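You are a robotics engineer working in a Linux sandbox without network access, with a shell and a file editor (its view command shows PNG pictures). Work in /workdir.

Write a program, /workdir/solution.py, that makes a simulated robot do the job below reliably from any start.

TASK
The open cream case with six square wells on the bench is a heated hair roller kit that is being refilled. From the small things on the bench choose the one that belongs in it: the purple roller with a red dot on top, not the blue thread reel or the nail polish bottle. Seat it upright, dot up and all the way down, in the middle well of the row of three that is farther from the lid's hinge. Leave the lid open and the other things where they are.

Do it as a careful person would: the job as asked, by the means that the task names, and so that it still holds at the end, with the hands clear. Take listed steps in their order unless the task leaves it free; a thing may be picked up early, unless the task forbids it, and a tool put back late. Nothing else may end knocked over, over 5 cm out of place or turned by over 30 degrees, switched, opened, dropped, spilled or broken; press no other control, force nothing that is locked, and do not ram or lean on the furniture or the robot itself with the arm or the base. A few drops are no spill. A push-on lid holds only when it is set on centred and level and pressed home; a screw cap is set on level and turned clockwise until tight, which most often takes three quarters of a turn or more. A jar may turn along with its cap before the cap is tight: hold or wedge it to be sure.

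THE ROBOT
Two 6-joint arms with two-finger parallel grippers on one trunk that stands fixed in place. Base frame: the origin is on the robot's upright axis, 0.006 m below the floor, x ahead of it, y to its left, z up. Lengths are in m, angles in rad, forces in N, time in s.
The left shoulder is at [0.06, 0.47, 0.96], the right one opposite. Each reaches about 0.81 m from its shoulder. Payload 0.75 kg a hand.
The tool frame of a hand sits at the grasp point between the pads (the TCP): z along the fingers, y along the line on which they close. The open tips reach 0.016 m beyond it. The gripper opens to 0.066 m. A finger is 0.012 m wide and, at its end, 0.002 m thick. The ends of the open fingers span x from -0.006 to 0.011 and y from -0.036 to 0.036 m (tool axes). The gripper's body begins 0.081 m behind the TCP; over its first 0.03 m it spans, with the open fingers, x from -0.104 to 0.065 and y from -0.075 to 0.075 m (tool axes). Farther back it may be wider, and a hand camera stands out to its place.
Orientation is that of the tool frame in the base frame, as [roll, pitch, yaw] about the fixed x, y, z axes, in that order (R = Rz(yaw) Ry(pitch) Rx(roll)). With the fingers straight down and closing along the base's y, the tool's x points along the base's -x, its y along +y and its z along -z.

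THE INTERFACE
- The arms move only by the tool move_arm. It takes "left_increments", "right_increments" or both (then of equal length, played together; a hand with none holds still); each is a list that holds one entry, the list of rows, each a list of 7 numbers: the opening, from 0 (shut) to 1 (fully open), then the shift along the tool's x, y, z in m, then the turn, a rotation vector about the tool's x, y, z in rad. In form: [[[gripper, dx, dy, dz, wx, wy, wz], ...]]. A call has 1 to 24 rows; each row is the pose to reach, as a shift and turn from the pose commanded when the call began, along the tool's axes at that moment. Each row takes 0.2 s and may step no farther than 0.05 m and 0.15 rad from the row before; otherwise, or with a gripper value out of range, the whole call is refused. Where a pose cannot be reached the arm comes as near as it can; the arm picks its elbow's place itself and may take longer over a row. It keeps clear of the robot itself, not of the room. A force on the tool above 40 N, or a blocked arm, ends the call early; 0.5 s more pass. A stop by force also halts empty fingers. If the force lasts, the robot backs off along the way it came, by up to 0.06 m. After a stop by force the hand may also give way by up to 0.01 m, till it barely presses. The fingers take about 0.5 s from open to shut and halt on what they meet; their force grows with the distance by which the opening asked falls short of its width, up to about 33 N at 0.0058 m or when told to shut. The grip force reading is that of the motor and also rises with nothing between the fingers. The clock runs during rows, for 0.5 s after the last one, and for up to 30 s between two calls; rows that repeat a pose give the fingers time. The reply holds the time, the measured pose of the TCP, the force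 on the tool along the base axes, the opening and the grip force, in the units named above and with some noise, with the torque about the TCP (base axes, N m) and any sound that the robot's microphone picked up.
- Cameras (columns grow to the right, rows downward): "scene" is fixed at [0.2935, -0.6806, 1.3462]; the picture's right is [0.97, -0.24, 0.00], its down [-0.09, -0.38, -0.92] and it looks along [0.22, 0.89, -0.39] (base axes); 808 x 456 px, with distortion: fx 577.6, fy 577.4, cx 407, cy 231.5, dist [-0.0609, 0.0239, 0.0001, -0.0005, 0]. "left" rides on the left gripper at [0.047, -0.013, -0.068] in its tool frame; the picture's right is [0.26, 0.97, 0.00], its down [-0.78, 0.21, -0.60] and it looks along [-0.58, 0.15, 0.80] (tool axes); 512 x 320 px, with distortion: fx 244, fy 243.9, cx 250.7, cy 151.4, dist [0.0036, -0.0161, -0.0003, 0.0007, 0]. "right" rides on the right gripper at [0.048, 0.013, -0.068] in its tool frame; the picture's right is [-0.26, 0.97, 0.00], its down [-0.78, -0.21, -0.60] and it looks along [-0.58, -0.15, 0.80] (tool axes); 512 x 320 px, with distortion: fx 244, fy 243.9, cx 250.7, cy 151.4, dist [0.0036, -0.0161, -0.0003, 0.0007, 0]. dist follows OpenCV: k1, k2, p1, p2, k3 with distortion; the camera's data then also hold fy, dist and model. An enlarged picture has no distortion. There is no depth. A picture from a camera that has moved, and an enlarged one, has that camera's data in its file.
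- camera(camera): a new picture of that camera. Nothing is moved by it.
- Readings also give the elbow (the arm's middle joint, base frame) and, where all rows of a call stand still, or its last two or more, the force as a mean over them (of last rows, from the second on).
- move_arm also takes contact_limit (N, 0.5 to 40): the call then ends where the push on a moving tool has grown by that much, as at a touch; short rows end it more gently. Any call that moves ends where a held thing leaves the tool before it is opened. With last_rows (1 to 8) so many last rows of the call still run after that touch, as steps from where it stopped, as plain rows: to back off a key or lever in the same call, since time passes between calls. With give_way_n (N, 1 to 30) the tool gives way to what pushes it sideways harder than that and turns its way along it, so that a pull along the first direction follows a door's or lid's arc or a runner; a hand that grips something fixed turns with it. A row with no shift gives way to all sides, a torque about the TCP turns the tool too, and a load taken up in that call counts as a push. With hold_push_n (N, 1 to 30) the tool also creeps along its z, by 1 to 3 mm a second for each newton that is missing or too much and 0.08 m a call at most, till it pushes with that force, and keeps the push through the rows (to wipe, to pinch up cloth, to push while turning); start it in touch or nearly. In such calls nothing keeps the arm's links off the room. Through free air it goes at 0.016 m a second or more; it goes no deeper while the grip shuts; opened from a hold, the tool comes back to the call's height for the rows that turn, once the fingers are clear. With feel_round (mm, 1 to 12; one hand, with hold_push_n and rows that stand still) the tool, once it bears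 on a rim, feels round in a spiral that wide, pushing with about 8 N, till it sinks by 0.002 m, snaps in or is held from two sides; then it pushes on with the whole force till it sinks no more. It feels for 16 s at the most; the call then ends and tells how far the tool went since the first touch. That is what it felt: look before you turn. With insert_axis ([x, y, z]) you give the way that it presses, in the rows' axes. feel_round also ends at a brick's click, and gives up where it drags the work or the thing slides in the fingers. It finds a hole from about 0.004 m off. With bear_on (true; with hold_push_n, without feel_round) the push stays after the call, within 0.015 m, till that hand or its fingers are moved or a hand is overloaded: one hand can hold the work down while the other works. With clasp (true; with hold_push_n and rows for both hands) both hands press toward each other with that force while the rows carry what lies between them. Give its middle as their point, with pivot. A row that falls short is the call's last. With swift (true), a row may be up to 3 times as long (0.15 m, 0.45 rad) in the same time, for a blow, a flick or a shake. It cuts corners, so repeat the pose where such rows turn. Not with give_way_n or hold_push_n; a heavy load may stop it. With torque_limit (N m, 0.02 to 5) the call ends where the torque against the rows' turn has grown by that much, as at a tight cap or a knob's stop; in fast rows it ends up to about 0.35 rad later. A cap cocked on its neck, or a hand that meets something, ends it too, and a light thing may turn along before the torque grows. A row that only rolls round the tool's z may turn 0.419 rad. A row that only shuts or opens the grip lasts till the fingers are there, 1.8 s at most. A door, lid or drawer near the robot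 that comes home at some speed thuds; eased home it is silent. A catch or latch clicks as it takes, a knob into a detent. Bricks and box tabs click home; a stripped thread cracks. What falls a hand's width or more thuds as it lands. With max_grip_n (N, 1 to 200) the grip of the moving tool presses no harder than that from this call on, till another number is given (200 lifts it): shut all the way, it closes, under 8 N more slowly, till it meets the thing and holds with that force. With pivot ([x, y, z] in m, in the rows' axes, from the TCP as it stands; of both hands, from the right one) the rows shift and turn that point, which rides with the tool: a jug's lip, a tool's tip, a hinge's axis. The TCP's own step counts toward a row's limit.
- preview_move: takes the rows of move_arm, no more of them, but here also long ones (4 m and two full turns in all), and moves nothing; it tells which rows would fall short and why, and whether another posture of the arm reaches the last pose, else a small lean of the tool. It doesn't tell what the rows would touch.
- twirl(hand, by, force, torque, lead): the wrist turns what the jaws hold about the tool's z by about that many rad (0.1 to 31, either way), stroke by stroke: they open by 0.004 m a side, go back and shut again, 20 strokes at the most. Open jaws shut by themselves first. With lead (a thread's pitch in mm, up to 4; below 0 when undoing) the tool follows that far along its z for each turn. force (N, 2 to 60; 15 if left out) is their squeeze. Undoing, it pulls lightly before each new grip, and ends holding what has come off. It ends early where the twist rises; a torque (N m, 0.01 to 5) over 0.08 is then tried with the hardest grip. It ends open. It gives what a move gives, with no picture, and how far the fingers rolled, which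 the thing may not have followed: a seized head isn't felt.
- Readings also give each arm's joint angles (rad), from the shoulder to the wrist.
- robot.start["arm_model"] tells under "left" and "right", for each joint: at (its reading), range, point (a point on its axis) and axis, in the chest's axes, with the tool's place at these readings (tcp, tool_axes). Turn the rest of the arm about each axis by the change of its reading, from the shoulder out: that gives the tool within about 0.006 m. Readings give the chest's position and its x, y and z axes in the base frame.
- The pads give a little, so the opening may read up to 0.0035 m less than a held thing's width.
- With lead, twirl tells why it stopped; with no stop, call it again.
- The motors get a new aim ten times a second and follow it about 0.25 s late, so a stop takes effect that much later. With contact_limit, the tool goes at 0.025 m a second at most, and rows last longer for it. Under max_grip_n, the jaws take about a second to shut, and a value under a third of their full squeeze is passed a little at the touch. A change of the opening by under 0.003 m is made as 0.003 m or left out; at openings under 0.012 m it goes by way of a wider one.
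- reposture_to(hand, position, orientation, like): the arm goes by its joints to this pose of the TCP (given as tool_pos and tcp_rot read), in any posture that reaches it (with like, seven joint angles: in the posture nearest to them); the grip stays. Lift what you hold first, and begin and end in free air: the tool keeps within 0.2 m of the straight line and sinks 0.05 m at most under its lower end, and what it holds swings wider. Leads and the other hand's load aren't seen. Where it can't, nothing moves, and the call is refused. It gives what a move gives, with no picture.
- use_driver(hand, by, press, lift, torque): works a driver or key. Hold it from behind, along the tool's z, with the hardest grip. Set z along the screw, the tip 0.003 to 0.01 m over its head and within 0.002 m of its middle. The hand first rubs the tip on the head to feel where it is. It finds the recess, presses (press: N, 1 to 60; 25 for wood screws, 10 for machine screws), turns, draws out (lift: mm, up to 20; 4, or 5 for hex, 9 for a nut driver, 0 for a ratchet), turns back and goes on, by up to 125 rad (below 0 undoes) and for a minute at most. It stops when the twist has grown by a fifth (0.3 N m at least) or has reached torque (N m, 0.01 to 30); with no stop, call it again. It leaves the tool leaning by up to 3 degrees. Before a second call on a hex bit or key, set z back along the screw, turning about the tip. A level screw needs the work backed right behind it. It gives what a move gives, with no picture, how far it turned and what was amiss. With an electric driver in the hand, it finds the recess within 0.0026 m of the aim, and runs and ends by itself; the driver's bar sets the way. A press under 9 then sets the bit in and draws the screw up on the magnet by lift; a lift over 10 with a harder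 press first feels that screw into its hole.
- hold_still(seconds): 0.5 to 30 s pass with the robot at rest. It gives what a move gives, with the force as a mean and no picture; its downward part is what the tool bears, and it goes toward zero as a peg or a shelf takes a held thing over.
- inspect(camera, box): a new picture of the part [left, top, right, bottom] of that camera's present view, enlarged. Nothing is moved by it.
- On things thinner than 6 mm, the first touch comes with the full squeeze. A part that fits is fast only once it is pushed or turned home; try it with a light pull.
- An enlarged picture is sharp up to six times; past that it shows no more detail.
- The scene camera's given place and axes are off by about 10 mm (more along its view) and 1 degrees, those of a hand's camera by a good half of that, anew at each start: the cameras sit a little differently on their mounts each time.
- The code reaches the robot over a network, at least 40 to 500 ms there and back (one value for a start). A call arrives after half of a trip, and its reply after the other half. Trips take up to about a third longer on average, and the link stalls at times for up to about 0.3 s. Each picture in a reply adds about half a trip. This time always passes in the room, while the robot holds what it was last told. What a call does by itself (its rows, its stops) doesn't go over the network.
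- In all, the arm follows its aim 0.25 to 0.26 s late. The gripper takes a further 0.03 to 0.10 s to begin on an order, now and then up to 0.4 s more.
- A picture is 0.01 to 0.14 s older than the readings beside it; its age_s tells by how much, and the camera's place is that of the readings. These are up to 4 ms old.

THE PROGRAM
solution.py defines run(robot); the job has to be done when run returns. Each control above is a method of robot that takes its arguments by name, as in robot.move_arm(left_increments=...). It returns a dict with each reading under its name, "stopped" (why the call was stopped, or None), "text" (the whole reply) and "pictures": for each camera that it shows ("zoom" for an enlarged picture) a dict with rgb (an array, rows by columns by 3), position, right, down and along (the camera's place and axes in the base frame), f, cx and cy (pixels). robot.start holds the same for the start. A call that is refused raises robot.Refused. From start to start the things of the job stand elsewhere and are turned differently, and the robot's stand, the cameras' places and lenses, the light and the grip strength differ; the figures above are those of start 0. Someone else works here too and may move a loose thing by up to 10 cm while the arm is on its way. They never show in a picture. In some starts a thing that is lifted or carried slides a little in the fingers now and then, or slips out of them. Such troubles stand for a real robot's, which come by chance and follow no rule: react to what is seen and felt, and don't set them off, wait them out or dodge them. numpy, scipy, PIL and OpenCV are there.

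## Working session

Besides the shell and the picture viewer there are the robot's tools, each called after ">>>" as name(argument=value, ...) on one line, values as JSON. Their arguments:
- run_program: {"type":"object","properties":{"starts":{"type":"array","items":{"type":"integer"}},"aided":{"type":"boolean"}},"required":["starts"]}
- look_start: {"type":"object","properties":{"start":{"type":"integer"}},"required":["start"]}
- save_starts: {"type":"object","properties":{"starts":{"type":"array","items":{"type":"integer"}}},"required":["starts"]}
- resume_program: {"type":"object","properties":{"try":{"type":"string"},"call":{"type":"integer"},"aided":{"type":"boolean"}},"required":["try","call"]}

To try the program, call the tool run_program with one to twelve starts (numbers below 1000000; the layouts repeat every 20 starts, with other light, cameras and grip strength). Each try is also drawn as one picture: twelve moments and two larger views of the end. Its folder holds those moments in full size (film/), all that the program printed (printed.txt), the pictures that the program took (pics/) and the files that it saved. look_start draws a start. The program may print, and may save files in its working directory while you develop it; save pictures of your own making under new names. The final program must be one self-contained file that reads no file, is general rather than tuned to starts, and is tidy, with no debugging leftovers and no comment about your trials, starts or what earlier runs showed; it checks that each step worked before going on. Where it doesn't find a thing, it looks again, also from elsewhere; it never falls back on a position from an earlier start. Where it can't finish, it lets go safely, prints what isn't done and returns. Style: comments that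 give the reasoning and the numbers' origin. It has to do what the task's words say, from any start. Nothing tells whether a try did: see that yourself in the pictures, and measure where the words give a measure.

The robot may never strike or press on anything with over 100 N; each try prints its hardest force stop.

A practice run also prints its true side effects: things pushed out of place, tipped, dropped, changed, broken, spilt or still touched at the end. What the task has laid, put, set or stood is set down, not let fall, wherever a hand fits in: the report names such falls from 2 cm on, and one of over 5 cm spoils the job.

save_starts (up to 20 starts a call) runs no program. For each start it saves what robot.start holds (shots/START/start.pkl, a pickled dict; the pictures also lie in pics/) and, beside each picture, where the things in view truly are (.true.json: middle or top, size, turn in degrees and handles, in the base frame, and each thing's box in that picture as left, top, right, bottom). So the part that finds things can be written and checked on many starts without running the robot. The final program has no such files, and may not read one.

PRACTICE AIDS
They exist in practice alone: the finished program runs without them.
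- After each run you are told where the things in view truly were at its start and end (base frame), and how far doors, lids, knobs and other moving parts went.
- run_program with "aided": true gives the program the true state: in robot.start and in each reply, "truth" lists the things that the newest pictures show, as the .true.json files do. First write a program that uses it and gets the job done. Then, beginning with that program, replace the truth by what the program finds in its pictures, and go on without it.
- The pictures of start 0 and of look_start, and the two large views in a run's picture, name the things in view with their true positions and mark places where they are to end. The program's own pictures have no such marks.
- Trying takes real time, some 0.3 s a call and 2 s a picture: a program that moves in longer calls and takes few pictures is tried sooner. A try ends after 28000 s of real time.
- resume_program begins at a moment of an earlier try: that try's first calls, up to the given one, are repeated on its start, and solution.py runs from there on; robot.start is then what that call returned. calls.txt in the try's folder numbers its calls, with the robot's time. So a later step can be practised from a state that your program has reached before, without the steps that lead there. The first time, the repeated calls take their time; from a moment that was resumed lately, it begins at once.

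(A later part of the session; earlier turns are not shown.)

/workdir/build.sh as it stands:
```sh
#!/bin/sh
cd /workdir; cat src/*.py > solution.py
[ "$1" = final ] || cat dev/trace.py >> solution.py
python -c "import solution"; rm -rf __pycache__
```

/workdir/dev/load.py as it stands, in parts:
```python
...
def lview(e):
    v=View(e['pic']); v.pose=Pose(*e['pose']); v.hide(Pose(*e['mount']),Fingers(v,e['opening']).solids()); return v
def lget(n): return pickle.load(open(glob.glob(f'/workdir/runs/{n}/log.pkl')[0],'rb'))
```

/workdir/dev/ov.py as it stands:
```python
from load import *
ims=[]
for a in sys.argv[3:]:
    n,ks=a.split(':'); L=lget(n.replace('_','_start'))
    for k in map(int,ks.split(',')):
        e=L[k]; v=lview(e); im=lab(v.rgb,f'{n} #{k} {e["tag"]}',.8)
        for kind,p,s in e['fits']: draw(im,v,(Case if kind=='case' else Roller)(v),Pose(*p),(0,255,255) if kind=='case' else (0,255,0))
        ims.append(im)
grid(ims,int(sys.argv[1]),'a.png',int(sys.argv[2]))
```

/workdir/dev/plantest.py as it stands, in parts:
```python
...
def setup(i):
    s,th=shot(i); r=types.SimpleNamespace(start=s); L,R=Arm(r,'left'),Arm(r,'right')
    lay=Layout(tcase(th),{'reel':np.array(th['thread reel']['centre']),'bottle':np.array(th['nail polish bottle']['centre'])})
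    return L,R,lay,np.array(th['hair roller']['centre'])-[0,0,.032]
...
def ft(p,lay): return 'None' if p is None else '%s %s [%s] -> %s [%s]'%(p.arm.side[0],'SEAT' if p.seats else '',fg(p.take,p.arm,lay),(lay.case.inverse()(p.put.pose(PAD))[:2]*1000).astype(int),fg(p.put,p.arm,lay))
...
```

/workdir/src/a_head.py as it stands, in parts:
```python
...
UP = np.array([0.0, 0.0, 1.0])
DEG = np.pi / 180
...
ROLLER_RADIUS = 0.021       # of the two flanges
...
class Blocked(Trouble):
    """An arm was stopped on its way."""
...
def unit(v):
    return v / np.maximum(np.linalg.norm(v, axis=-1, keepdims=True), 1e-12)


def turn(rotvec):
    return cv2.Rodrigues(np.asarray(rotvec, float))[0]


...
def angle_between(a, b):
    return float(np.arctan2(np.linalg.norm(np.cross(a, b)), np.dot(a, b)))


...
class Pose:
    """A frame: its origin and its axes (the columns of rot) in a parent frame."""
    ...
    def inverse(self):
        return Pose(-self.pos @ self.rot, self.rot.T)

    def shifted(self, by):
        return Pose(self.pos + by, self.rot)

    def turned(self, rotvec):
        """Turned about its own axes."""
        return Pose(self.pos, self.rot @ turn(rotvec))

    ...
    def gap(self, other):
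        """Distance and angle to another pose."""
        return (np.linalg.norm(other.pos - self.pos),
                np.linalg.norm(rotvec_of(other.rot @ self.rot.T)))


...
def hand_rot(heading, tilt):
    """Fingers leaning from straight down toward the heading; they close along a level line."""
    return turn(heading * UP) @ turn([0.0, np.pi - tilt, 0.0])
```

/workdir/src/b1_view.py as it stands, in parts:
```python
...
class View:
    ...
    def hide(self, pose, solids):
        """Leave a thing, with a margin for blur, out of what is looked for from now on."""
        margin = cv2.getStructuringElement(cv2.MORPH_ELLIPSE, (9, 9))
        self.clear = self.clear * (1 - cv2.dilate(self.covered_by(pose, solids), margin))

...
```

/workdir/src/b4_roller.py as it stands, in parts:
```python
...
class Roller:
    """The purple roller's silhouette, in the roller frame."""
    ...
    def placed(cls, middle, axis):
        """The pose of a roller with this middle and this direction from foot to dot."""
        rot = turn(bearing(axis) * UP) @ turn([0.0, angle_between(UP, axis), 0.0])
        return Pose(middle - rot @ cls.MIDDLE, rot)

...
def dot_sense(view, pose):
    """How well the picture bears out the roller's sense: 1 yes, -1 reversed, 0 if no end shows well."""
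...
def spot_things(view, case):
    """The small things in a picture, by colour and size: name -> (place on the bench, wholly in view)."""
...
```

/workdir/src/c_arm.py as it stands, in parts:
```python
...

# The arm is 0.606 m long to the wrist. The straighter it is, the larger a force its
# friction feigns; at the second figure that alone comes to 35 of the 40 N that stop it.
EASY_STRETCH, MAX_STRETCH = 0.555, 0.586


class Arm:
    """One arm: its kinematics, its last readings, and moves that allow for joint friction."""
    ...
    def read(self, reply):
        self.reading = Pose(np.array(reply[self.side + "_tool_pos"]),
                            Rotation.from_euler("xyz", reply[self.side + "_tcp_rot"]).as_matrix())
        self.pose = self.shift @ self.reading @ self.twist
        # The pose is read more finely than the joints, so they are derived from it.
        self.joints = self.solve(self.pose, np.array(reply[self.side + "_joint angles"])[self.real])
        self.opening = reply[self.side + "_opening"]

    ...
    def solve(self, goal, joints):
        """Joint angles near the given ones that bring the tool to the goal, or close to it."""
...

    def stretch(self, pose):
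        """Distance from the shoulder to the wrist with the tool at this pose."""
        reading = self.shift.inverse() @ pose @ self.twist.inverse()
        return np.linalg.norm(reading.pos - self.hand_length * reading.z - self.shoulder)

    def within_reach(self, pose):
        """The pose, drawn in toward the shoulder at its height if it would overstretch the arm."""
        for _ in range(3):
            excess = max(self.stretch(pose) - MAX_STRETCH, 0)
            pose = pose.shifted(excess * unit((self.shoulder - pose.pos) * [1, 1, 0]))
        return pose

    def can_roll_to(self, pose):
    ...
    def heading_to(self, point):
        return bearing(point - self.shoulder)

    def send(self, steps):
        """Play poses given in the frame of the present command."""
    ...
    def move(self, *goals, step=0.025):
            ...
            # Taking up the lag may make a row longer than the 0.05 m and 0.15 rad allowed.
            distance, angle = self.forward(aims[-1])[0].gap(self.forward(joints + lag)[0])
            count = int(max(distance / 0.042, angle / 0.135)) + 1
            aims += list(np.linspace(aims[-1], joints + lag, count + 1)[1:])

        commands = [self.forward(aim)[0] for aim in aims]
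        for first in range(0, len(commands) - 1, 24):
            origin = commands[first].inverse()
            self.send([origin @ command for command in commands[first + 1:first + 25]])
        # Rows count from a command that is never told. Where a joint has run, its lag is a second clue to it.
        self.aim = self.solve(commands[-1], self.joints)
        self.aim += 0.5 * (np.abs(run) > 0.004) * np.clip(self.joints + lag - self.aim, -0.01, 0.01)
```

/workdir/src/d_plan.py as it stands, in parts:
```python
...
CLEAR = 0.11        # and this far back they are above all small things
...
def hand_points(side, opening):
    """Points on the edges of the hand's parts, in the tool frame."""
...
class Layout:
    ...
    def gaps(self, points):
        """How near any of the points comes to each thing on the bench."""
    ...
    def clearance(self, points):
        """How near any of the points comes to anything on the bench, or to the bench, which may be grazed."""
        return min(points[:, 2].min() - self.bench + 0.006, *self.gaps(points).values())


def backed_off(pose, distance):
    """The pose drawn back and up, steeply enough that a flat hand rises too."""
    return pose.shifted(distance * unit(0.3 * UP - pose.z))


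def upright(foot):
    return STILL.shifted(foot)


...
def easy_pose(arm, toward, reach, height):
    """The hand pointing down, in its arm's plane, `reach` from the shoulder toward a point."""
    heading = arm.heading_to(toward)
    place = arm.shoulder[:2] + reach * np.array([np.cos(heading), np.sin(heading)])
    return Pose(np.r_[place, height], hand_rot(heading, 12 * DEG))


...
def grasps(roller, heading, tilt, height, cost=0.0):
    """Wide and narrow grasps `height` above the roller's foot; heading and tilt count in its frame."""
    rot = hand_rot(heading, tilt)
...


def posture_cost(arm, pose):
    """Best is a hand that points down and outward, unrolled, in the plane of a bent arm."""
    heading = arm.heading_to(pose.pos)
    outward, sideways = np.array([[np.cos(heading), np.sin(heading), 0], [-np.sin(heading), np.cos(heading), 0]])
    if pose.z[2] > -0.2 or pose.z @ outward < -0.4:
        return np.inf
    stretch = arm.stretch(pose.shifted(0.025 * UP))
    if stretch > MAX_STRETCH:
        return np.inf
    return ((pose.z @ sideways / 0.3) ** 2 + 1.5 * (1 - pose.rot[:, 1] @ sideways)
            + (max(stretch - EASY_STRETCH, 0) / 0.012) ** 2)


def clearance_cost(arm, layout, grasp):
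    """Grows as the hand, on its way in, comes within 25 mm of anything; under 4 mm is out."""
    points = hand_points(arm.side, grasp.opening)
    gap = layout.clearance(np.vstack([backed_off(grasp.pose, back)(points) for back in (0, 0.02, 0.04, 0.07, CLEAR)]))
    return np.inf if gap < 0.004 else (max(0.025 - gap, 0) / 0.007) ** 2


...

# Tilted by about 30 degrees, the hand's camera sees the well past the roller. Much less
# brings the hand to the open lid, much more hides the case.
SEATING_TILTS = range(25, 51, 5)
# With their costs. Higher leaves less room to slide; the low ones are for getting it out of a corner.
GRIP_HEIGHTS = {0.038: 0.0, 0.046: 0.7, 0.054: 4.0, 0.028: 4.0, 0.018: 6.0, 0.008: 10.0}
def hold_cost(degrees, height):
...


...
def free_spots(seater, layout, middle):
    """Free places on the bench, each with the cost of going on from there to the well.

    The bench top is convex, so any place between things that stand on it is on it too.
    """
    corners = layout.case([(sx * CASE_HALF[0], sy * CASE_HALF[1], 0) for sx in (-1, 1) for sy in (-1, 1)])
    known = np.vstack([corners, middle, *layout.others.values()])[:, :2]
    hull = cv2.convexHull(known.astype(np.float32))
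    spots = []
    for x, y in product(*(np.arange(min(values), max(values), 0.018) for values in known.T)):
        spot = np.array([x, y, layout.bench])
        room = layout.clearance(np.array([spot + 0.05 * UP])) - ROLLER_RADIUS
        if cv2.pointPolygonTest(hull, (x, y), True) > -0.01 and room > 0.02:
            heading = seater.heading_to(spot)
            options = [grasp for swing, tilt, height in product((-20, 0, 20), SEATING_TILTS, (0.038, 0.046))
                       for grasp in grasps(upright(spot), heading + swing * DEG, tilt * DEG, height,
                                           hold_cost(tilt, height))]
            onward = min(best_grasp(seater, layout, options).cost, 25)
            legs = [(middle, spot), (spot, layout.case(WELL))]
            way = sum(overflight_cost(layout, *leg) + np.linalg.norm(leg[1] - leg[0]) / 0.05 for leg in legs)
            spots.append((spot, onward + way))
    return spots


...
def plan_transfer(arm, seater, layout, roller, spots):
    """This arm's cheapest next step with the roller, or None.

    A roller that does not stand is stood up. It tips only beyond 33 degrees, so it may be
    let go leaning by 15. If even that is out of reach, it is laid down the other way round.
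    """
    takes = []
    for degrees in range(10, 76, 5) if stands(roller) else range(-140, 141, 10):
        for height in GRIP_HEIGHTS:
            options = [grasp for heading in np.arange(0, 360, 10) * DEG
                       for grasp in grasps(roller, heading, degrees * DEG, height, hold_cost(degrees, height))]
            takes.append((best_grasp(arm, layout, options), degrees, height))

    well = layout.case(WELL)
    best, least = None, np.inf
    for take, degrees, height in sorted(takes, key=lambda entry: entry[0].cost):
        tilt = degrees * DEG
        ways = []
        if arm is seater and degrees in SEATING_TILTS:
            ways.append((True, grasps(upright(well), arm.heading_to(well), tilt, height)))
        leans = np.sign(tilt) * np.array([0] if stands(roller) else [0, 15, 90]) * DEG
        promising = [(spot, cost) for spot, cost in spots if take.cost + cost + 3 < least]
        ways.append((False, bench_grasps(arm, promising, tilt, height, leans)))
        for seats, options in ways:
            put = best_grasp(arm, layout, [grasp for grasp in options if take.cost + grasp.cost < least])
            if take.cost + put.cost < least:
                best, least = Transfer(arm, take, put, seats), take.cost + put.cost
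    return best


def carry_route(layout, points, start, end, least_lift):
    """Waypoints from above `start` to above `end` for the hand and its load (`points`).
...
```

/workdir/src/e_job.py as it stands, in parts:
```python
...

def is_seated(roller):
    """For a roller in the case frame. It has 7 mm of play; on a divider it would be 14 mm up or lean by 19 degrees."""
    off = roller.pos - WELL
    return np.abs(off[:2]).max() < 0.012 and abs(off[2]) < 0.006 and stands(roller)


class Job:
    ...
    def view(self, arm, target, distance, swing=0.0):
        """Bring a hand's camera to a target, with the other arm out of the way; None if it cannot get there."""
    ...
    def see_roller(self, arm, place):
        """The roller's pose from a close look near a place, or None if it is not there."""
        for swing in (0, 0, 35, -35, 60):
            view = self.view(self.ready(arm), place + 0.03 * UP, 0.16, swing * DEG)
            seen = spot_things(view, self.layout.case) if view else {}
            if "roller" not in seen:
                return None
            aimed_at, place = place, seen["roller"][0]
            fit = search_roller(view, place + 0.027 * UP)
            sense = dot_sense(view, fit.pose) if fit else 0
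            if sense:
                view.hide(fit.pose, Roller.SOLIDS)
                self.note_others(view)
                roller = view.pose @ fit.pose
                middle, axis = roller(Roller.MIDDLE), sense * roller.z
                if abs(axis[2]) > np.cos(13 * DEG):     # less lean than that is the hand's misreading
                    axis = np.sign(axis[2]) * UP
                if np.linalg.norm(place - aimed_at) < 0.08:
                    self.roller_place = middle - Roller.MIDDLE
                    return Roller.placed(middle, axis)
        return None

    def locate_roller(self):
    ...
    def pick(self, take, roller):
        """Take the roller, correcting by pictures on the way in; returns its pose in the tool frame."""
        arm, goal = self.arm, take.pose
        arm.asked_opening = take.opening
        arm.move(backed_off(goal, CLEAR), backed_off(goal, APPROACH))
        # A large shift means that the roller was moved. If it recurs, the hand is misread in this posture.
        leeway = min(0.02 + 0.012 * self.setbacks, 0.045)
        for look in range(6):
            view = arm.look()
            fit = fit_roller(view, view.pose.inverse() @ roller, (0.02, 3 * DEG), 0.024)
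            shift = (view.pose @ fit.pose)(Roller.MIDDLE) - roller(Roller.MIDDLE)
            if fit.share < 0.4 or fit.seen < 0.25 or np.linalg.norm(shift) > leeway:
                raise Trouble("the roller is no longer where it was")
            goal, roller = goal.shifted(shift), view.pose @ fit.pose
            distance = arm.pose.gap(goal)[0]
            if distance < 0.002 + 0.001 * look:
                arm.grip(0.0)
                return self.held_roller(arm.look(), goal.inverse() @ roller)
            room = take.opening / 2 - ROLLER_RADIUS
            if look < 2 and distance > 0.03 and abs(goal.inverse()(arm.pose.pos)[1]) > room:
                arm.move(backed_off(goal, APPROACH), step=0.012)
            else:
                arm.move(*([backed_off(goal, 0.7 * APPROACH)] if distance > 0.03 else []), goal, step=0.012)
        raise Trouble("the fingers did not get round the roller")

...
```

View /workdir/dev/a.png

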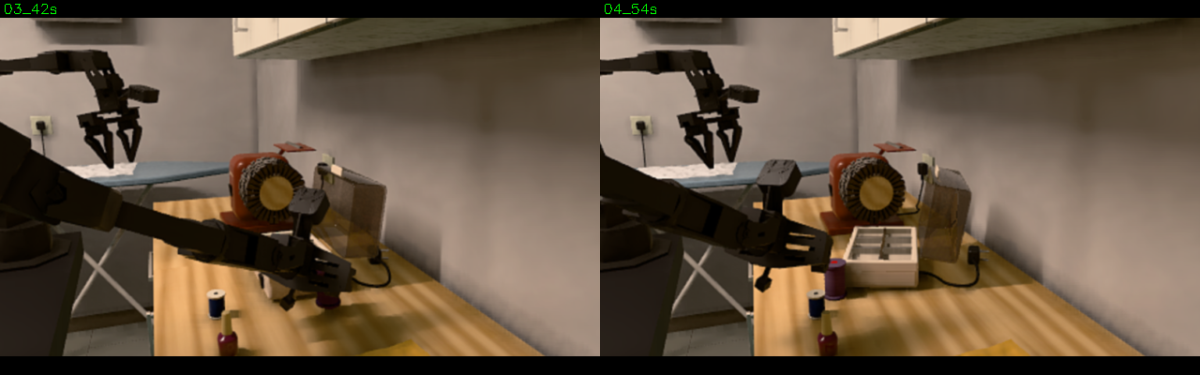

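View /workdir/dev/b.png

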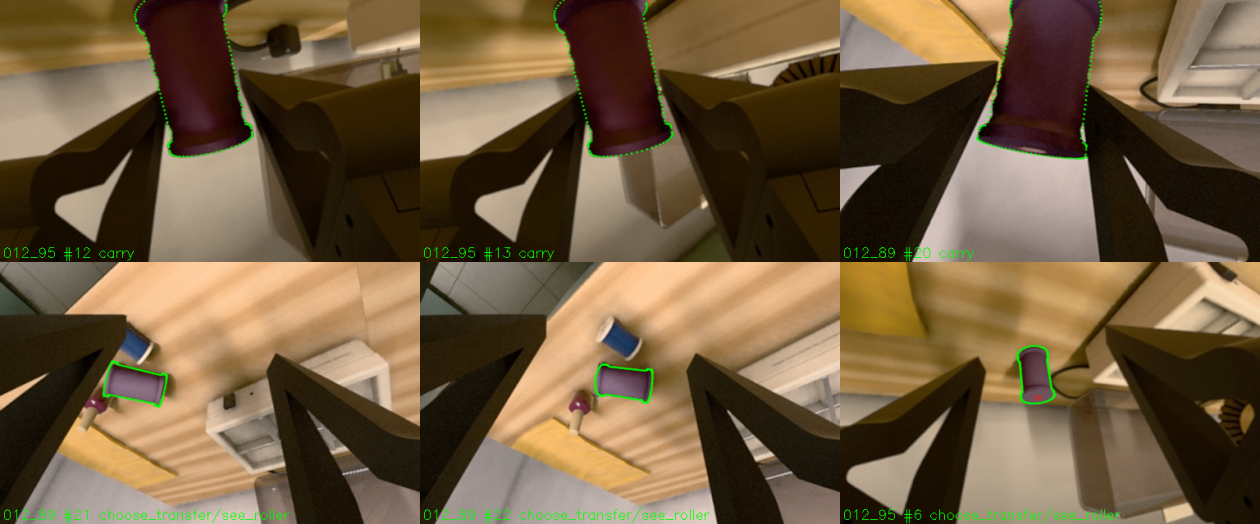

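```bash
cd /workdir/dev && python - <<'E'
from plantest import *
np.set_printoptions(precision=2)
L,R,lay,foot=setup(15); print(R.limits.T, R.zero)
G=lget('012_start95')
for k in(11,12,13):
    e=G[k]; p=Pose(*e['pose'])@Pose(*e['mount']); p=p.turned(-np.array([.1,.8,2.5])*DEG); print(k,p.pos,R.solve(p,R.solve(Pose(p.pos,hand_rot(R.heading_to(p.pos),.5)),R.zero)))
for i in (15,11,5,12):
    L,R,lay,foot=setup(i); sp=free_spots(L,lay,foot); p=min(filter(None,[plan_transfer(a,L,lay,upright(foot),sp) for a in(L,R)]),key=lambda p:p.cost); a=p.arm
    rt=carry_route(lay,np.vstack([hand_points(a.side,.042),p.take.pose.inverse()(foot+np.vstack(Roller.SOLIDS))]),p.take.pose,p.put.pose,.02)
    q=a.solve(easy_pose(a,foot,.45,1.0),a.zero); o=[]
    for r in [backed_off(p.take.pose,CLEAR),p.take.pose]+rt: q=a.solve(r,q); o.append(q[3:5])
    print(i,np.array(o).T)
E
```

```text
[[-3.05 -1.82  0.03 -3.05 -1.83 -3.05]
 [ 3.05  1.22  3.11  3.05  2.2   3.05]] [1.05 0.27 1.14 0.   1.75 1.05]
11 [ 0.69 -0.08  0.91] [ 0.57  0.94  0.91 -0.18  0.23  0.16]
12 [ 0.69 -0.08  0.93] [ 0.57  0.92  0.89 -0.15  0.27  0.13]
13 [ 0.6  -0.07  0.92] [ 0.63  0.65  1.41  0.12  0.03 -0.17]
15 [[-0.28 -0.16 -0.14 -0.13 -0.1  -0.09  0.01  0.51  2.32  1.65  0.87  1.17  1.18  1.39  0.76  0.26  0.17  0.  ]
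 [ 0.17  0.25  0.3   0.26  0.17  0.15  0.08  0.03  0.04  0.03  0.04  0.03  0.04  0.03  0.03  0.04  0.02  0.02]]
11 [[ 0.41  0.33  0.29  0.32  0.34  0.46  0.49  0.67  0.71  0.97  1.05  1.08  0.87  1.1   1.15  0.62  0.4   0.26 -0.  ]
 [ 0.33  0.36  0.4   0.36  0.33  0.27  0.24  0.2   0.17  0.15  0.13  0.13  0.14  0.12  0.1   0.12  0.1   0.07  0.05]]
5 [[0.21 0.16 0.14 0.15 0.2  0.27 0.23 0.25 0.23 0.29 0.36 0.18 0.11 0.07 0.03 0.  ]
 [0.28 0.32 0.36 0.34 0.27 0.21 0.23 0.22 0.21 0.16 0.13 0.19 0.21 0.21 0.21 0.21]]
12 [[-0.2  -0.18 -0.13 -0.18 -0.24 -0.31 -0.39 -0.44 -0.53 -0.48 -0.43 -0.35 -0.25 -0.14 -0.  ]
 [ 0.48  0.47  0.64  0.55  0.49  0.44  0.4   0.41  0.39  0.36  0.33  0.31  0.29  0.27  0.26]]
```

```bash
cd /workdir/runs && grep -v "spot" 012_start90/trace.txt | grep -B7 -A3 "well is not" | cut -c1-140;  grep "CAL\|PLAN\|survey" 012_start90/trace.txt | cut -c1-140; echo; grep -v spot 012_start80/trace.txt | sed -n 1,40p | cut -c1-120; awk '/move/{n=split($0,a,"err"); gsub(/[\[\]]/,"",a[2]); split(a[2],e," "); if (e[1]^2+e[2]^2+e[3]^2>150) print FILENAME,$0}' 01[12]*/trace.txt
```

```text
#19 ['pick'] roller 0.94 0.63 [520.1 -96.8 839.8] [ 4.2 -5.5]
move l [519 -97 959] t50 s578 err [ -0.2 -0.8 -10.2]
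#20 ['carry'] roller 0.93 0.64 [519.1 -97.4 895.3] [ 5.1 -5.8]
move l [506 101 974] t50 s436 err [-0.7 1.1 -3.7]
#21 ['carry'] roller 0.93 0.59 [505.2 101.5 915.4] [ 4.8 -2.1]
#22 ['seat'] roller 0.91 0.59 [505.5 101.3 915.6] [ 3.9 -1.2]
#22 ['seat'] case 0.56 0.31 [538.5 88. 884.7] [-0.8 -5.7] OFF [-2.2 15. 43.9] [4.5 4.6]
! seat the well is not where it was
move l [505 102 991] t49 s440 err [-0.9 -1.8 -3.5]
#23 ['carry'] roller 0.93 0.56 [504.2 99.3 930.4] [ 4.7 -1.4]
move l [519 -97 992] t50 s586 err [ 1.6 -0.4 -1.1]
#2 ['survey_case'] case 0.80 0.85 [562.3 63.6 918.2] [-6.2 -2.6]
#3 ['survey_case'] case 0.82 0.94 [552.2 89. 901.4] [-6.1 -5.3]
CAL left [0. 0. 0.] [ 3.1 4.4 -8.2] mount 0.97
CAL right [-7.1 11.7 -5.5] [2.1 0.5 4. ] mount 0.97
PLAN right bench 0.3+14.9 t40 0.066 [ 496 -108 874] {'bottle': [386, -124], 'reel': [372, -8]}
PLAN left seats 7.9+0.8 t49 0.066 [506 101 925] {'bottle': [386, -124], 'reel': [372, -8]}
#25 ['survey_case'] case 0.36 1.00 [ 808.6 -426.9 743.3] [ 4.5 -11.3]
#26 ['survey_case'] case 0.51 1.00 [540.5 110.7 882.1] [ 0.9 -0.5]
#27 ['survey_case'] case 0.73 1.00 [533.8 88. 884.5] [ 1.4 -4. ]
#28 ['survey_case'] case 0.75 0.98 [544.6 83.6 902.7] [-0.3 -0.6]
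CAL left [0. 0. 0.] [ 2.4 2.7 -12.8] mount 0.97
PLAN right bench 1.1+13.2 t20 0.066 [426 -53 903] {'bottle': [386, -124], 'reel': [372, -8]}
PLAN left seats 5.1+0.8 t40 0.066 [517 96 947] {'bottle': [386, -124], 'reel': [387, -11]}

#2 ['survey_case'] case 0.72 1.00 [632.6 71.8 923.8] [-1.8 -0.7]
move l [ 488 136 1029] t20 s540 err [-0.9 1.7 4.5]
#3 ['survey_case'] case 0.82 0.90 [632.8 74.5 911.7] [-2.2 -1. ]
CAL left [0. 0. 0.] [ 1.1 2. -1.2] mount 1.00
move l [ 306 299 1067] t11 s392 err [-1.3 2.2 2.4]
move r [484 -22 982] t29 s553 err [ -0.3 -3.5 -21.6]
#4 ['ready'] case 0.65 0.92 [633.8 72.5 903.6] [0.9 1.5]
CAL right [-9.2 6.1 -3.1] [ 0.3 -1.7 1.6] mount 0.90
move r [389 -92 997] t5 s546 err [ -0.4 -0.1 -10.3]
move r [ 476 -191 997] t5 s548 err [-2.5 2.1 -7.7]
#6 ['see_roller'] roller 1.00 1.00 [ 543.5 -138.8 849.6] [-0.4 1.6]
PLAN right bench 0.3+17.1 t20 0.066 [502 -84 891] {'reel': [463, -23], 'bottle': [448, -126]}
move r [ 529 -145 951] t20 s543 err [-1.8 -0.1 -4.9]
#7 ['pick'] roller 0.00 1.00 [ 543.2 -137.9 849.6] [ 0. -0.]
! pick the roller is no longer where it was
move r [ 509 -156 1024] t19 s554 err [-1.5 1.7 0.9]
move r [ 444 -176 999] t5 s533 err [-0.6 0.7 0.9]
#8 roller None
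move r [ 419 -110 987] t9 s533 err [ 0.3 -0.1 -2.4]
#9 ['see_roller'] roller 0.91 1.00 [508.4 -53.7 849.5] [-0.1 1.6]
move r [ 276 -262 1067] t12 s406 err [-1.5 -0.4 2.1]
move l [410 24 979] t15 s550 err [ 0.4 -0.7 1.7]
#10 ['see_roller'] roller 0.69 1.00 [510.7 -50.2 850.5] [ 0.9 -2. ]
PLAN left seats 7.1+0.8 t45 0.056 [594 80 943] {'reel': [463, -25], 'bottle': [452, -134]}
move l [482 -27 951] t45 s525 err [-0.3 -1.3 1.2]
#11 ['pick'] roller 0.93 0.71 [507.6 -56.3 854.6] [ 0.2 -0.7]
move l [505 -54 906] t45 s552 err [ 0.4 -0.5 -0.4]
#12 ['pick'] roller 0.38 0.91 [509.2 -56.5 856.6] [ 0.3 -1.1]
! pick the roller is no longer where it was
move l [470 -25 971] t44 s523 err [-1.6 0.2 -2.3]
move l [412 25 980] t15 s551 err [ 1. -0.1 1.3]
#13 ['see_roller'] roller 0.70 1.00 [510.7 -50.3 850.8] [ 0.8 -2. ]
PLAN left seats 7.0+0.8 t45 0.056 [594 80 943] {'reel': [463, -26], 'bottle': [452, -134]}
move l [482 -27 951] t45 s525 err [ 0.3 0.2 -0.2]
#14 ['pick'] roller 0.91 0.71 [507.4 -56. 854.1] [ 0.3 -0.9]
move l [505 -54 905] t45 s551 err [ 0.8 -0.6 -0. ]
#15 ['pick'] roller 0.36 0.90 [508.4 -56.1 856.3] [ 0.7 -1.5]
! pick the roller is no longer where it was
move l [470 -25 971] t45 s523 err [-0.5 0.5 -1.1]
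move l [412 24 981] t15 s552 err [0.4 0.6 0.3]
011_start44/trace.txt move r [458 -4 968] t35 s527 err [ 0.8 -1.5 -20.3]
011_start44/trace.txt move r [350 -94 997] t5 s509 err [ -2.5 -0.7 -13.6]
011_start47/trace.txt move r [422 8 974] t29 s534 err [ -2.2 -3.4 -22.3]
011_start47/trace.txt move r [331 -68 988] t5 s517 err [ -2.8 0.2 -13.5]
011_start51/trace.txt move r [ 253 -241 1070] t11 s402 err [ 104.6 229.9 -106.6]
011_start51/trace.txt move r [ 253 -241 1070] t11 s402 err [ 104.6 225.5 -108.8]
011_start51/trace.txt move r [ 253 -241 1070] t11 s402 err [ 20.7 73.7 -52.9]
011_start51/trace.txt move r [ 253 -241 1070] t11 s402 err [ -4.8 4.3 -12.9]
011_start62/trace.txt move r [409 0 986] t25 s542 err [ -0.5 -1.9 -22.5]
011_start62/trace.txt move r [307 -77 986] t5 s494 err [ -0.5 0.1 -13.8]
011_start73/trace.txt move r [451 -45 996] t25 s539 err [ -0.3 0.5 -12.4]
011_start74/trace.txt move r [ 417 -12 1004] t25 s544 err [ 0.3 -0.9 -19.7]
011_start74/trace.txt move r [ 287 -89 1004] t5 s487 err [ -1.1 0.8 -12.7]
012_start80/trace.txt move r [484 -22 982] t29 s553 err [ -0.3 -3.5 -21.6]
012_start81/trace.txt move r [422 15 983] t29 s543 err [ -0.2 -1.7 -20.7]
012_start81/trace.txt move r [328 -69 997] t5 s514 err [ -1.1 0.4 -13.9]
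012_start84/trace.txt move r [461 -8 981] t29 s547 err [ 2.7 -2.5 -19.9]
012_start84/trace.txt move r [356 -79 996] t5 s525 err [ -0.7 0.6 -14. ]
012_start88/trace.txt move r [435 19 968] t29 s547 err [ 0.4 -2.7 -22. ]
012_start89/trace.txt move r [439 9 988] t29 s549 err [ 0.7 -1.2 -20.3]
012_start90/trace.txt move r [412 -6 980] t25 s537 err [ -0.6 -2.2 -20.1]
012_start91/trace.txt move r [409 55 922] t59 s460 err [ 20.2 -39. 11.5]
012_start91/trace.txt move r [409 55 894] t59 s457 err [ 25. -42.5 33. ]
012_start91/trace.txt move r [409 55 922] t59 s460 err [ 29.4 -48. 2.1]
012_start91/trace.txt move r [409 55 919] t59 s460 err [ 24.2 -34. 9.9]
012_start91/trace.txt move r [ 387 -44 1004] t60 s388 err [ 5.4 -13.4 2.6]
012_start91/trace.txt move r [ 255 -242 1071] t11 s400 err [ 88.2 112.6 -36.3]
012_start91/trace.txt move r [ 255 -242 1071] t11 s400 err [ 14.1 18. -21.4]
012_start92/trace.txt move r [ 387 32 1003] t29 s544 err [ 1. -0.9 -19.9]
012_start95/trace.txt move r [458 49 943] t59 s488 err [ 139.5 -123.3 -18.8]
012_start95/trace.txt move r [458 49 907] t59 s483 err [17.5 -9.2 -0.7]
012_start95/trace.txt move r [458 49 901] t59 s483 err [12. -6.1 5. ]
```

```bash
cd /workdir/dev && python - <<'E'
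from plantest import *
np.set_printoptions(precision=4)
L,R,lay,foot=setup(15); P=R.points; print(np.linalg.norm(P[2]-P[1]),np.linalg.norm(P[4]-P[2]),angle_between(P[4]-P[2],R.axes[3]))
E
```

```text
0.3058219955766165 0.30003690439196845 0.0002517539800359645
```

```bash
cd /workdir/dev && python ov.py 2 512 012_80:12 012_90:22
```

```text
(no output)
```

View /workdir/dev/a.png

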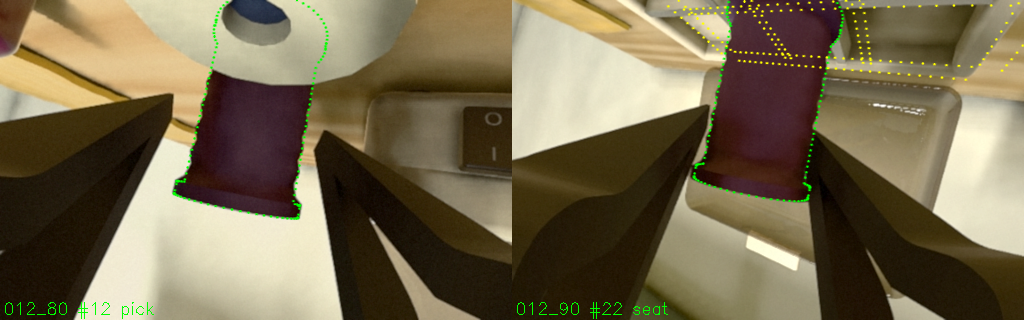

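```bash
cd /workdir && python - <<'E'
def sub(f,a,b):
    s=open(f).read(); assert s.count(a)==1,(f,a,s.count(a)); open(f,'w').write(s.replace(a,b))
sub('src/c_arm.py','''EASY_STRETCH, MAX_STRETCH = 0.555, 0.586
''','''EASY_STRETCH, MAX_STRETCH = 0.555, 0.586
# With the hand in line with the forearm two joints share an axis, and the arm stalls.
LEAST_BEND = 0.16
''')
sub('src/c_arm.py','''    def stretch(self, pose):
        """Distance from the shoulder to the wrist with the tool at this pose."""
        reading = self.shift.inverse() @ pose @ self.twist.inverse()
        return np.linalg.norm(reading.pos - self.hand_length * reading.z - self.shoulder)

    def within_reach(self, pose):
        """The pose, drawn in toward the shoulder at its height if it would overstretch the arm."""
        for _ in range(3):
            excess = max(self.stretch(pose) - MAX_STRETCH, 0)
            pose = pose.shifted(excess * unit((self.shoulder - pose.pos) * [1, 1, 0]))
        return pose
''','''    def to_wrist(self, pose):
        """From the shoulder to the wrist with the tool at this pose, and the hand's direction from there."""
        reading = self.shift.inverse() @ pose @ self.twist.inverse()
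        return reading.pos - self.hand_length * reading.z - self.shoulder, reading.z

    def stretch(self, pose):
        return np.linalg.norm(self.to_wrist(pose)[0])

    def bend(self, pose):
        """How far the hand points down from the line of the forearm, which is as long as the upper arm."""
        wrist, hand = self.to_wrist(pose)
        sideways = unit(np.cross(UP, wrist))
        forearm = turn(np.arccos(min(np.linalg.norm(wrist) / ARM_LENGTH, 1)) * sideways) @ unit(wrist)
        return np.arctan2(np.cross(sideways, forearm) @ hand, forearm @ hand)

    def within_reach(self, pose):
        """The pose, tipped down if the wrist would be too straight and drawn in if the arm would be."""
        for _ in range(4):
            inward = unit((self.shoulder - pose.pos) * [1, 1, 0])
            pose = Pose(pose.pos + max(self.stretch(pose) - MAX_STRETCH, 0) * inward,
                        turn(0.6 * max(LEAST_BEND - self.bend(pose), 0) * np.cross(inward, UP)) @ pose.rot)
        return pose
''')
sub('src/c_arm.py','''# The arm is 0.606 m long to the wrist. The straighter it is, the larger a force its
# friction feigns; at the second figure that alone comes to 35 of the 40 N that stop it.
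''','''ARM_LENGTH = 0.606      # from shoulder to wrist, by the arm model
# The straighter the arm is, the larger a force its friction feigns; at the second
# figure that alone comes to 35 of the 40 N that stop it.
''')
sub('src/c_arm.py','''            self.send([origin @ command for command in commands[first + 1:first + 25]])
''','''            batch = commands[first + 1:first + 25]
            self.send([origin @ command for command in batch])
            if self.pose.gap(batch[-1])[0] > 0.05:      # twice what the lag can come to
                self.aim = self.joints
                raise Blocked(f"the {self.side} arm fell short")
''')
sub('src/d_plan.py','''    stretch = arm.stretch(pose.shifted(0.025 * UP))
    if stretch > MAX_STRETCH:
        return np.inf
    return ((pose.z @ sideways / 0.3) ** 2 + 1.5 * (1 - pose.rot[:, 1] @ sideways)
            + (max(stretch - EASY_STRETCH, 0) / 0.012) ** 2)
''','''    stretch = arm.stretch(pose.shifted(0.025 * UP))
    if stretch > MAX_STRETCH or (bend := arm.bend(pose)) < 0:
        return np.inf
    return ((pose.z @ sideways / 0.3) ** 2 + 1.5 * (1 - pose.rot[:, 1] @ sideways)
            + (max(stretch - EASY_STRETCH, 0) / 0.012) ** 2 + (max(LEAST_BEND + 0.05 - bend, 0) / 0.05) ** 2)
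''')
sub('src/d_plan.py','''            ways.append((True, grasps(upright(well), arm.heading_to(well), tilt, height)))''','''            ways.append((True, grasps(upright(well), arm.heading_to(well), tilt, height, SEATING_TILTS[degrees])))''')
sub('src/d_plan.py','''# Tilted by about 30 degrees, the hand's camera sees the well past the roller. Much less
# brings the hand to the open lid, much more hides the case.
SEATING_TILTS = range(25, 51, 5)
# With their costs. Higher''','''# Choices with their costs. Tilted by about 30 degrees, the hand's camera sees the well past
# the roller. Much less brings the hand to the open lid, much more takes the case out of view.
SEATING_TILTS = {25: 0.0, 30: 0.0, 35: 0.0, 40: 0.3, 45: 1.2, 50: 4.0}
# Higher''')
sub('src/d_plan.py','''                                           hold_cost(tilt, height))]''','''                                           hold_cost(tilt, height) + SEATING_TILTS[tilt])]''')
sub('src/e_job.py','''        if np.linalg.norm(arm.pose.pos - self.layout.case.pos) < np.linalg.norm(pose.pos - self.layout.case.pos) - 0.02 \\
                or np.linalg.norm((arm.pose.pos - arm.shoulder)[:2]) > 0.4:
''','''        if arm.pose.gap(pose)[0] > 0.03:
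''')
sub('src/e_job.py','''            if fit.share < 0.4 or fit.seen''','''            least_share = 0.25 if look else 0.4     # from close by, a neighbour may hide half of it
            if fit.share < least_share or fit.seen''')
E
cd dev; python - <<'E'
from plantest import *
np.set_printoptions(precision=2)
for i in (15,11,5,12,10,1,16,18):
    L,R,lay,foot=setup(i); sp=free_spots(L,lay,foot); p=min(filter(None,[plan_transfer(a,L,lay,upright(foot),sp) for a in(L,R)]),key=lambda p:p.cost); a=p.arm
    rt=carry_route(lay,np.vstack([hand_points(a.side,.042),p.take.pose.inverse()(foot+np.vstack(Roller.SOLIDS))]),p.take.pose,p.put.pose,.02)
    q=a.solve(easy_pose(a,foot,.45,1.0),a.zero); o=[]
    for r in [backed_off(p.take.pose,CLEAR),p.take.pose]+rt+[p.put.pose,backed_off(p.put.pose,CLEAR)]: w=a.within_reach(r); q=a.solve(w,q); o.append([*q[3:5],a.bend(w),w.gap(r)[1]/DEG])
    o=np.array(o); print(i,ft(p,lay),'j4',o[:,0].min().round(2),o[:,0].max().round(2),'j5',o[:,1].min().round(2),o[:,2].min().round(2),'tip',o[:-2,3].max().round(1),o[-2:,3])
E
```

```text
15 r  [sw-2 t60 h38 o66 s568 c4.2] -> [-121   -1] [sw-20 t60 h38 o56 s539 c23.7] j4 -1.25 -0.14 j5 0.16 0.16 tip 6.6 [0. 0.]
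11 r  [sw6 t50 h46 o66 s576 c6.2] -> [-138  -40] [sw0 t50 h46 o66 s463 c20.7] j4 -0.0 0.56 j5 0.15 0.16 tip 0.0 [0.23 0.  ]
5 r  [sw3 t55 h46 o66 s563 c3.2] -> [-133  -23] [sw0 t55 h46 o66 s523 c17.2] j4 0.0 0.33 j5 0.16 0.16 tip 0.4 [0. 0.]
12 l SEAT [sw5 t45 h46 o66 s576 c6.1] -> [-31   0] [sw0 t45 h90 o66 s415 c2.0] j4 -0.36 0.0 j5 0.3 0.31 tip 0.0 [0. 0.]
10 r  [sw-4 t40 h38 o66 s550 c0.3] -> [-139  -41] [sw0 t40 h38 o66 s495 c17.9] j4 -0.09 0.0 j5 0.39 0.39 tip 0.0 [0. 0.]
1 l SEAT [sw-15 t45 h46 o56 s556 c10.9] -> [-31   0] [sw0 t45 h90 o66 s457 c2.0] j4 -0.0 0.43 j5 0.35 0.36 tip 0.0 [0. 0.]
16 l SEAT [sw-17 t40 h46 o56 s560 c5.4] -> [-31   0] [sw0 t40 h90 o66 s467 c1.1] j4 -0.0 0.36 j5 0.46 0.47 tip 0.0 [0. 0.]
18 l SEAT [sw22 t40 h46 o56 s554 c8.2] -> [-30   0] [sw0 t40 h90 o66 s491 c1.1] j4 -0.45 -0.0 j5 0.54 0.55 tip 0.0 [0. 0.]
```

```bash
cd /workdir/dev && grep "spot\|see_roller" ../runs/012_start89/trace.txt | sed -n '16,30p' | cut -c1-120; cat > t19.py <<'E'
from plantest import *
L,R,lay,foot=setup(9)
def choose(ro):
    sp=free_spots(L,lay,ro(Roller.MIDDLE)); return len(sp),[ft(plan_transfer(a,L,lay,ro,sp),lay) for a in(L,R)]
for reel in([.410,.007,0],[.374,.003,0]):
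    lay.others['reel']=np.array(reel)
    for m,ax in(([.425,-.030,.869],[.54,.8,.28]),([.42,-.031,.876],[.54,.8,0]),([.42,-.031,.876],[-.54,-.8,0])):
        print(choose(Roller.placed(np.array(m),unit(np.array(ax)))))
E
python t19.py; python t13.py 1 24 | cut -c1-110
```

```text
#16 spot bottle[ 414 -107]?
#21 spot bottle[ 419 -109]? reel[383 -4]? roller[412 -23]?
#21 ['see_roller'] roller 0.66 0.88 [389.8 -43.1 882.7] [46.6 32.5]
#22 spot bottle[ 416 -106] reel[383 -1] roller[411 -19]
#22 ['see_roller'] roller 0.85 1.00 [408.2 -55.3 856.5] [30.7 45.6]
#23 spot bottle[ 412 -100] reel[386 9] roller[403 -23]
#23 ['see_roller'] roller 0.96 1.00 [394.2 -47.3 870.2] [42.3 38.7]
#24 spot bottle[ 415 -114] reel[372 -9] roller[416 -22]
#24 ['see_roller'] roller 0.84 1.00 [396.8 -51.7 875.4] [41.7 39.3]
#scene spot reel[364 -2] roller[398 -36]
#25 spot bottle[ 416 -105] reel[384 0] roller[411 -18]
#25 ['see_roller'] roller 0.96 1.00 [396.2 -48.5 872.8] [43.6 37. ]
#26 spot bottle[ 416 -106] reel[382 -1] roller[411 -19]
#26 ['see_roller'] roller 0.83 1.00 [396.2 -49.6 872. ] [41.6 39.4]
#27 spot bottle[412 -99] reel[387 10] roller[403 -22]
(21, ['None', 'r  [sw6 t6 h10 o66 s549 c20.8] -> [-145 -152] [sw-141 t10 h21 o66 s553 c61.9]'])
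(21, ['l  [sw112 t22 h21 o66 s579 c31.8] -> [-134  -21] [sw41 t55 h13 o66 s421 c31.9]', 'r  [sw6 t10 h21 o66 s572 c23.2] -> [-150 -152] [sw-121 t0 h21 o66 s577 c73.4]'])
(21, ['l  [sw-68 t20 h21 o56 s568 c20.8] -> [-124  -21] [sw60 t75 h50 o56 s472 c36.4]', 'r  [sw5 t31 h21 o66 s467 c10.8] -> [-145 -164] [sw-160 t45 h42 o66 s432 c23.0]'])
(38, ['l  [sw-75 t35 h20 o66 s570 c18.5] -> [-145 -148] [sw-160 t40 h54 o66 s509 c13.7]', 'r  [sw8 t12 h16 o56 s573 c19.0] -> [-126  -21] [sw-40 t65 h42 o66 s555 c19.3]'])
(38, ['l  [sw-72 t41 h21 o56 s559 c18.4] -> [-145 -148] [sw-160 t50 h54 o66 s482 c14.1]', 'r  [sw5 t14 h21 o56 s556 c22.3] -> [-181 -171] [sw-140 t10 h21 o66 s569 c62.9]'])
(38, ['l  [sw-72 t31 h21 o50 s562 c47.3] -> [-140   -6] [sw103 t30 h21 o66 s558 c78.5]', 'r  [sw-174 t28 h21 o66 s510 c17.1] -> [-144  -21] [sw-20 t55 h42 o66 s523 c15.3]'])
9 [ -76 -121] ax-17 | NONE | 4s
10 [  27 -143] ax-76 | r15+19 lean0 | seat1 | 10s
7 [ -90 -143] ax73 | l16+28 lean15 | seat1 | 17s
8 [ -32 -179] ax-165 | r5+21 lean0 | seat4 | 11s
5 [-121  -58] ax-129 | r4+15 lean0 | seat2 | 13s
2 [  89 -264] ax98 | r25+29 lean15 | seat3 | 14s
8 [ -22 -178] ax101 | r31+31 lean15 | seat8 | 11s
16 [ -75 -183] ax-13 | r20+24 lean15 | seat4 | 16s
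15 [ 123 -161] ax-147 | r6+21 lean0 | seat3 | 7s
8 [-124  -42] ax-62 | l24+56 lean90 | seat11 | 13s
13 [ -49 -141] ax64 | r24+60 lean90 | r7+22 lean0 | seat2 | 16s
15 [  77 -144] ax151 | NONE | 2s
0 [ -71 -142] ax-124 | r10+13 lean0 | seat2 | 6s
14 [ -87 -138] ax-1 | r24+26 lean15 | seat3 | 16s
17 [-131  -64] ax151 | seat19 | 6s
5 [-142  -53] ax-57 | l21+27 lean15 | seat1 | 12s
11 [  76 -158] ax39 | r33+89 lean90 | r30+16 lean0 | seat1 | 21s
7 [ -85 -140] ax76 | l13+28 lean15 | seat4 | 15s
19 [-102 -164] ax-83 | r15+17 lean15 | seat1 | 17s
5 [ -36 -150] ax144 | r29+33 lean15 | seat7 | 8s
18 [-113 -111] ax83 | r37+88 lean90 | l5+16 lean0 | seat2 | 21s
7 [ -99 -125] ax-87 | r11+14 lean0 | seat1 | 12s
6 [-117  -41] ax102 | seat27 | 6s
7 [-128  -89] ax-54 | NONE | 7s
```

```bash
cd /workdir/dev && grep -A16 "^#25 spot" ../runs/012_start89/trace.txt | cut -c1-100; grep "CAL\|survey" ../runs/012_start89/trace.txt; cat > t19.py <<'E'
from plantest import *
L,R,lay,foot=setup(9); G=lget('012_start89'); lay.case.pos[2]=float(sys.argv[1])
for k in(26,27):
    v=lview(G[k]); f=Pose(*G[k]['fits'][0][1]); w=v.pose@f; s=dot_sense(v,f); v.hide(f,Roller.SOLIDS)
    lay.others={n:p for n,(p,_) in spot_things(v,lay.case).items() if n!='roller'}
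    ro=Roller.placed(w(Roller.MIDDLE),(s or 1)*w.z); sp=free_spots(L,lay,ro(Roller.MIDDLE)); print(k,s,len(sp),[ft(plan_transfer(a,L,lay,ro,sp),lay) for a in(L,R)])
E
python t19.py .910
```

```text
#25 spot bottle[ 416 -105] reel[384 0] roller[411 -18]
#25 ['see_roller'] roller 0.96 1.00 [396.2 -48.5 872.8] [43.6 37. ]
move l [ 331 50 1001] t5 s540 err [-1.2 -0.3 -0.3]
#26 spot bottle[ 416 -106] reel[382 -1] roller[411 -19]
#26 ['see_roller'] roller 0.83 1.00 [396.2 -49.6 872. ] [41.6 39.4]
move l [287 -1 982] t15 s533 err [ 1.6 -0.4 -0.5]
#27 spot bottle[412 -99] reel[387 10] roller[403 -22]
#27 ['see_roller'] roller 0.96 1.00 [395.2 -46.9 869.8] [42.2 38.8]
#27 spot bottle[412 -99] reel[387 10]
! choose_transfer no hand can get at the roller
move l [ 273 2 1060] t15 s561 err [-1.4 0.7 0.8]
move l [338 43 987] t5 s542 err [-0.7 0.7 -0.5]
#28 spot bottle[ 417 -107] reel[383 -1] roller[411 -19]
#28 ['see_roller'] roller 0.87 1.00 [396.5 -49.2 872.5] [41.4 39.6]
move l [ 332 50 1001] t5 s540 err [-0.4 0.5 -0.7]
#29 spot bottle[ 416 -106] reel[383 -1] roller[411 -19]
#29 ['see_roller'] roller 0.81 1.00 [407.7 -55.3 858.3] [31.5 45.5]
#2 ['survey_case'] case 0.81 0.97 [571.2 128.5 905.5] [0.6 0.8]
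#3 ['survey_case'] case 0.83 0.91 [573.7 122.1 908.1] [0.7 1.3]
CAL left [0. 0. 0.] [-0.6 -0.5 2.4] mount 0.95
CAL right [-1.1 1.7 -1.7] [-0.3 -0.5 -2.6] mount 0.92
26 0 27 ['l  [sw-85 t27 h21 o56 s550 c19.1] -> [-132 -153] [sw-160 t55 h58 o66 s483 c20.1]', 'r  [sw-7 t23 h21 o66 s558 c26.9] -> [-150 -150] [sw78 t10 h21 o66 s572 c89.5]']
27 -1 27 ['None', 'None']
```

```bash
cd /workdir/dev && cat >> t19.py <<'E'
for a in(L,R):
    T=[]
    for d in range(-140,141,10):
        for h in GRIP_HEIGHTS:
            for hd in np.arange(0,360,10)*DEG:
                for g in grasps(ro,hd,d*DEG,h):
                    if posture_cost(a,g.pose)<1e9:
                        P=np.vstack([backed_off(g.pose,b)(hand_points(a.side,g.opening)) for b in(0,.02,.04,.07,CLEAR)]); T.append((lay.clearance(P),d,h,fg(g,a,lay),{k:int(v*1000) for k,v in lay.gaps(P).items()}))
    T.sort(key=lambda t:-t[0]); [print(a.side,t) for t in T[:3]]
E
python t19.py .910 | tail -6
```

```text
left (np.float64(0.00035904936799868205), 50, 0.054, 'sw-81 t48 h18 o50 s577 c5.0', {'case': 91, 'lid': 214, 'polisher': 325, 'bottle': 5, 'reel': 4})
left (np.float64(0.00011475628676460049), 60, 0.054, 'sw-81 t41 h18 o50 s558 c5.0', {'case': 92, 'lid': 215, 'polisher': 309, 'bottle': 7, 'reel': 1})
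left (np.float64(-0.0010843248906675408), 110, 0.008, 'sw-86 t28 h18 o66 s549 c0.0', {'case': 9, 'lid': 124, 'polisher': 164, 'bottle': 53, 'reel': -1})
right (np.float64(0.002925674006587539), 90, 0.038, 'sw172 t20 h18 o50 s566 c5.0', {'case': 38, 'lid': 133, 'polisher': 298, 'bottle': 8, 'reel': 2})
right (np.float64(0.0029098376805415833), -80, 0.038, 'sw-8 t22 h18 o50 s535 c5.0', {'case': 55, 'lid': 105, 'polisher': 268, 'bottle': 4, 'reel': 2})
right (np.float64(0.002800231679655634), 50, 0.054, 'sw171 t44 h18 o50 s435 c5.0', {'case': 92, 'lid': 214, 'polisher': 329, 'bottle': 2, 'reel': 4})
```

```bash
cd /workdir && python - <<'E'
def sub(f,a,b):
    s=open(f).read(); assert s.count(a)==1,(f,a,s.count(a)); open(f,'w').write(s.replace(a,b))
sub('src/d_plan.py','''within 25 mm of anything; under 4 mm is out."""''','''within 25 mm of anything; under 4 mm is a last resort."""''')
sub('src/d_plan.py','''    return np.inf if gap < 0.004 else (max(0.025 - gap, 0) / 0.007) ** 2
''','''    return np.inf if gap < 0 else (max(0.025 - gap, 0) / 0.007) ** 2 + 100 * (gap < 0.004)
''')
sub('src/e_job.py','''                roller = view.pose @ fit.pose
                middle, axis = roller(Roller.MIDDLE), sense * roller.z
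                if abs(axis[2]) > np.cos(13 * DEG):     # less lean than that is the hand's misreading
                    axis = np.sign(axis[2]) * UP
                if np.linalg.norm(place - aimed_at) < 0.08:
                    self.roller_place = middle - Roller.MIDDLE
                    return Roller.placed(middle, axis)
''','''                if np.linalg.norm(place - aimed_at) < 0.08:
                    roller = settled(view.pose @ fit.pose, sense, self.layout.bench)
                    self.roller_place = roller(Roller.MIDDLE) - Roller.MIDDLE
                    return roller
''')
sub('src/e_job.py','''def is_seated(roller):''','''def settled(roller, sense, bench):
    """A roller as seen, with its dot's side known. On the bench it stands or lies; any other lean is misread."""
    middle, axis = roller(Roller.MIDDLE), sense * roller.z
    if abs(axis[2]) > np.cos(13 * DEG):
        axis = np.sign(axis[2]) * UP
    elif abs(axis[2]) < np.sin(20 * DEG) and middle[2] < bench + 2 * ROLLER_RADIUS:
        axis, middle[2] = unit(axis * [1, 1, 0]), bench + ROLLER_RADIUS
    return Roller.placed(middle, axis)


def is_seated(roller):''')
E
./build.sh; cd dev; python t13.py 1 24 | cut -c1-110 | grep -n "NONE\|[lr]1[0-9][0-9]+\|+1[0-9][0-9]"
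```

```text
1:9 [ -76 -121] ax-17 | r132+55 lean90 | r11+19 lean15 | seat3 | 21s
12:15 [  77 -144] ax151 | r132+20 lean15 | seat1 | 6s
24:7 [-128  -89] ax-54 | r126+18 lean0 | seat1 | 13s
```

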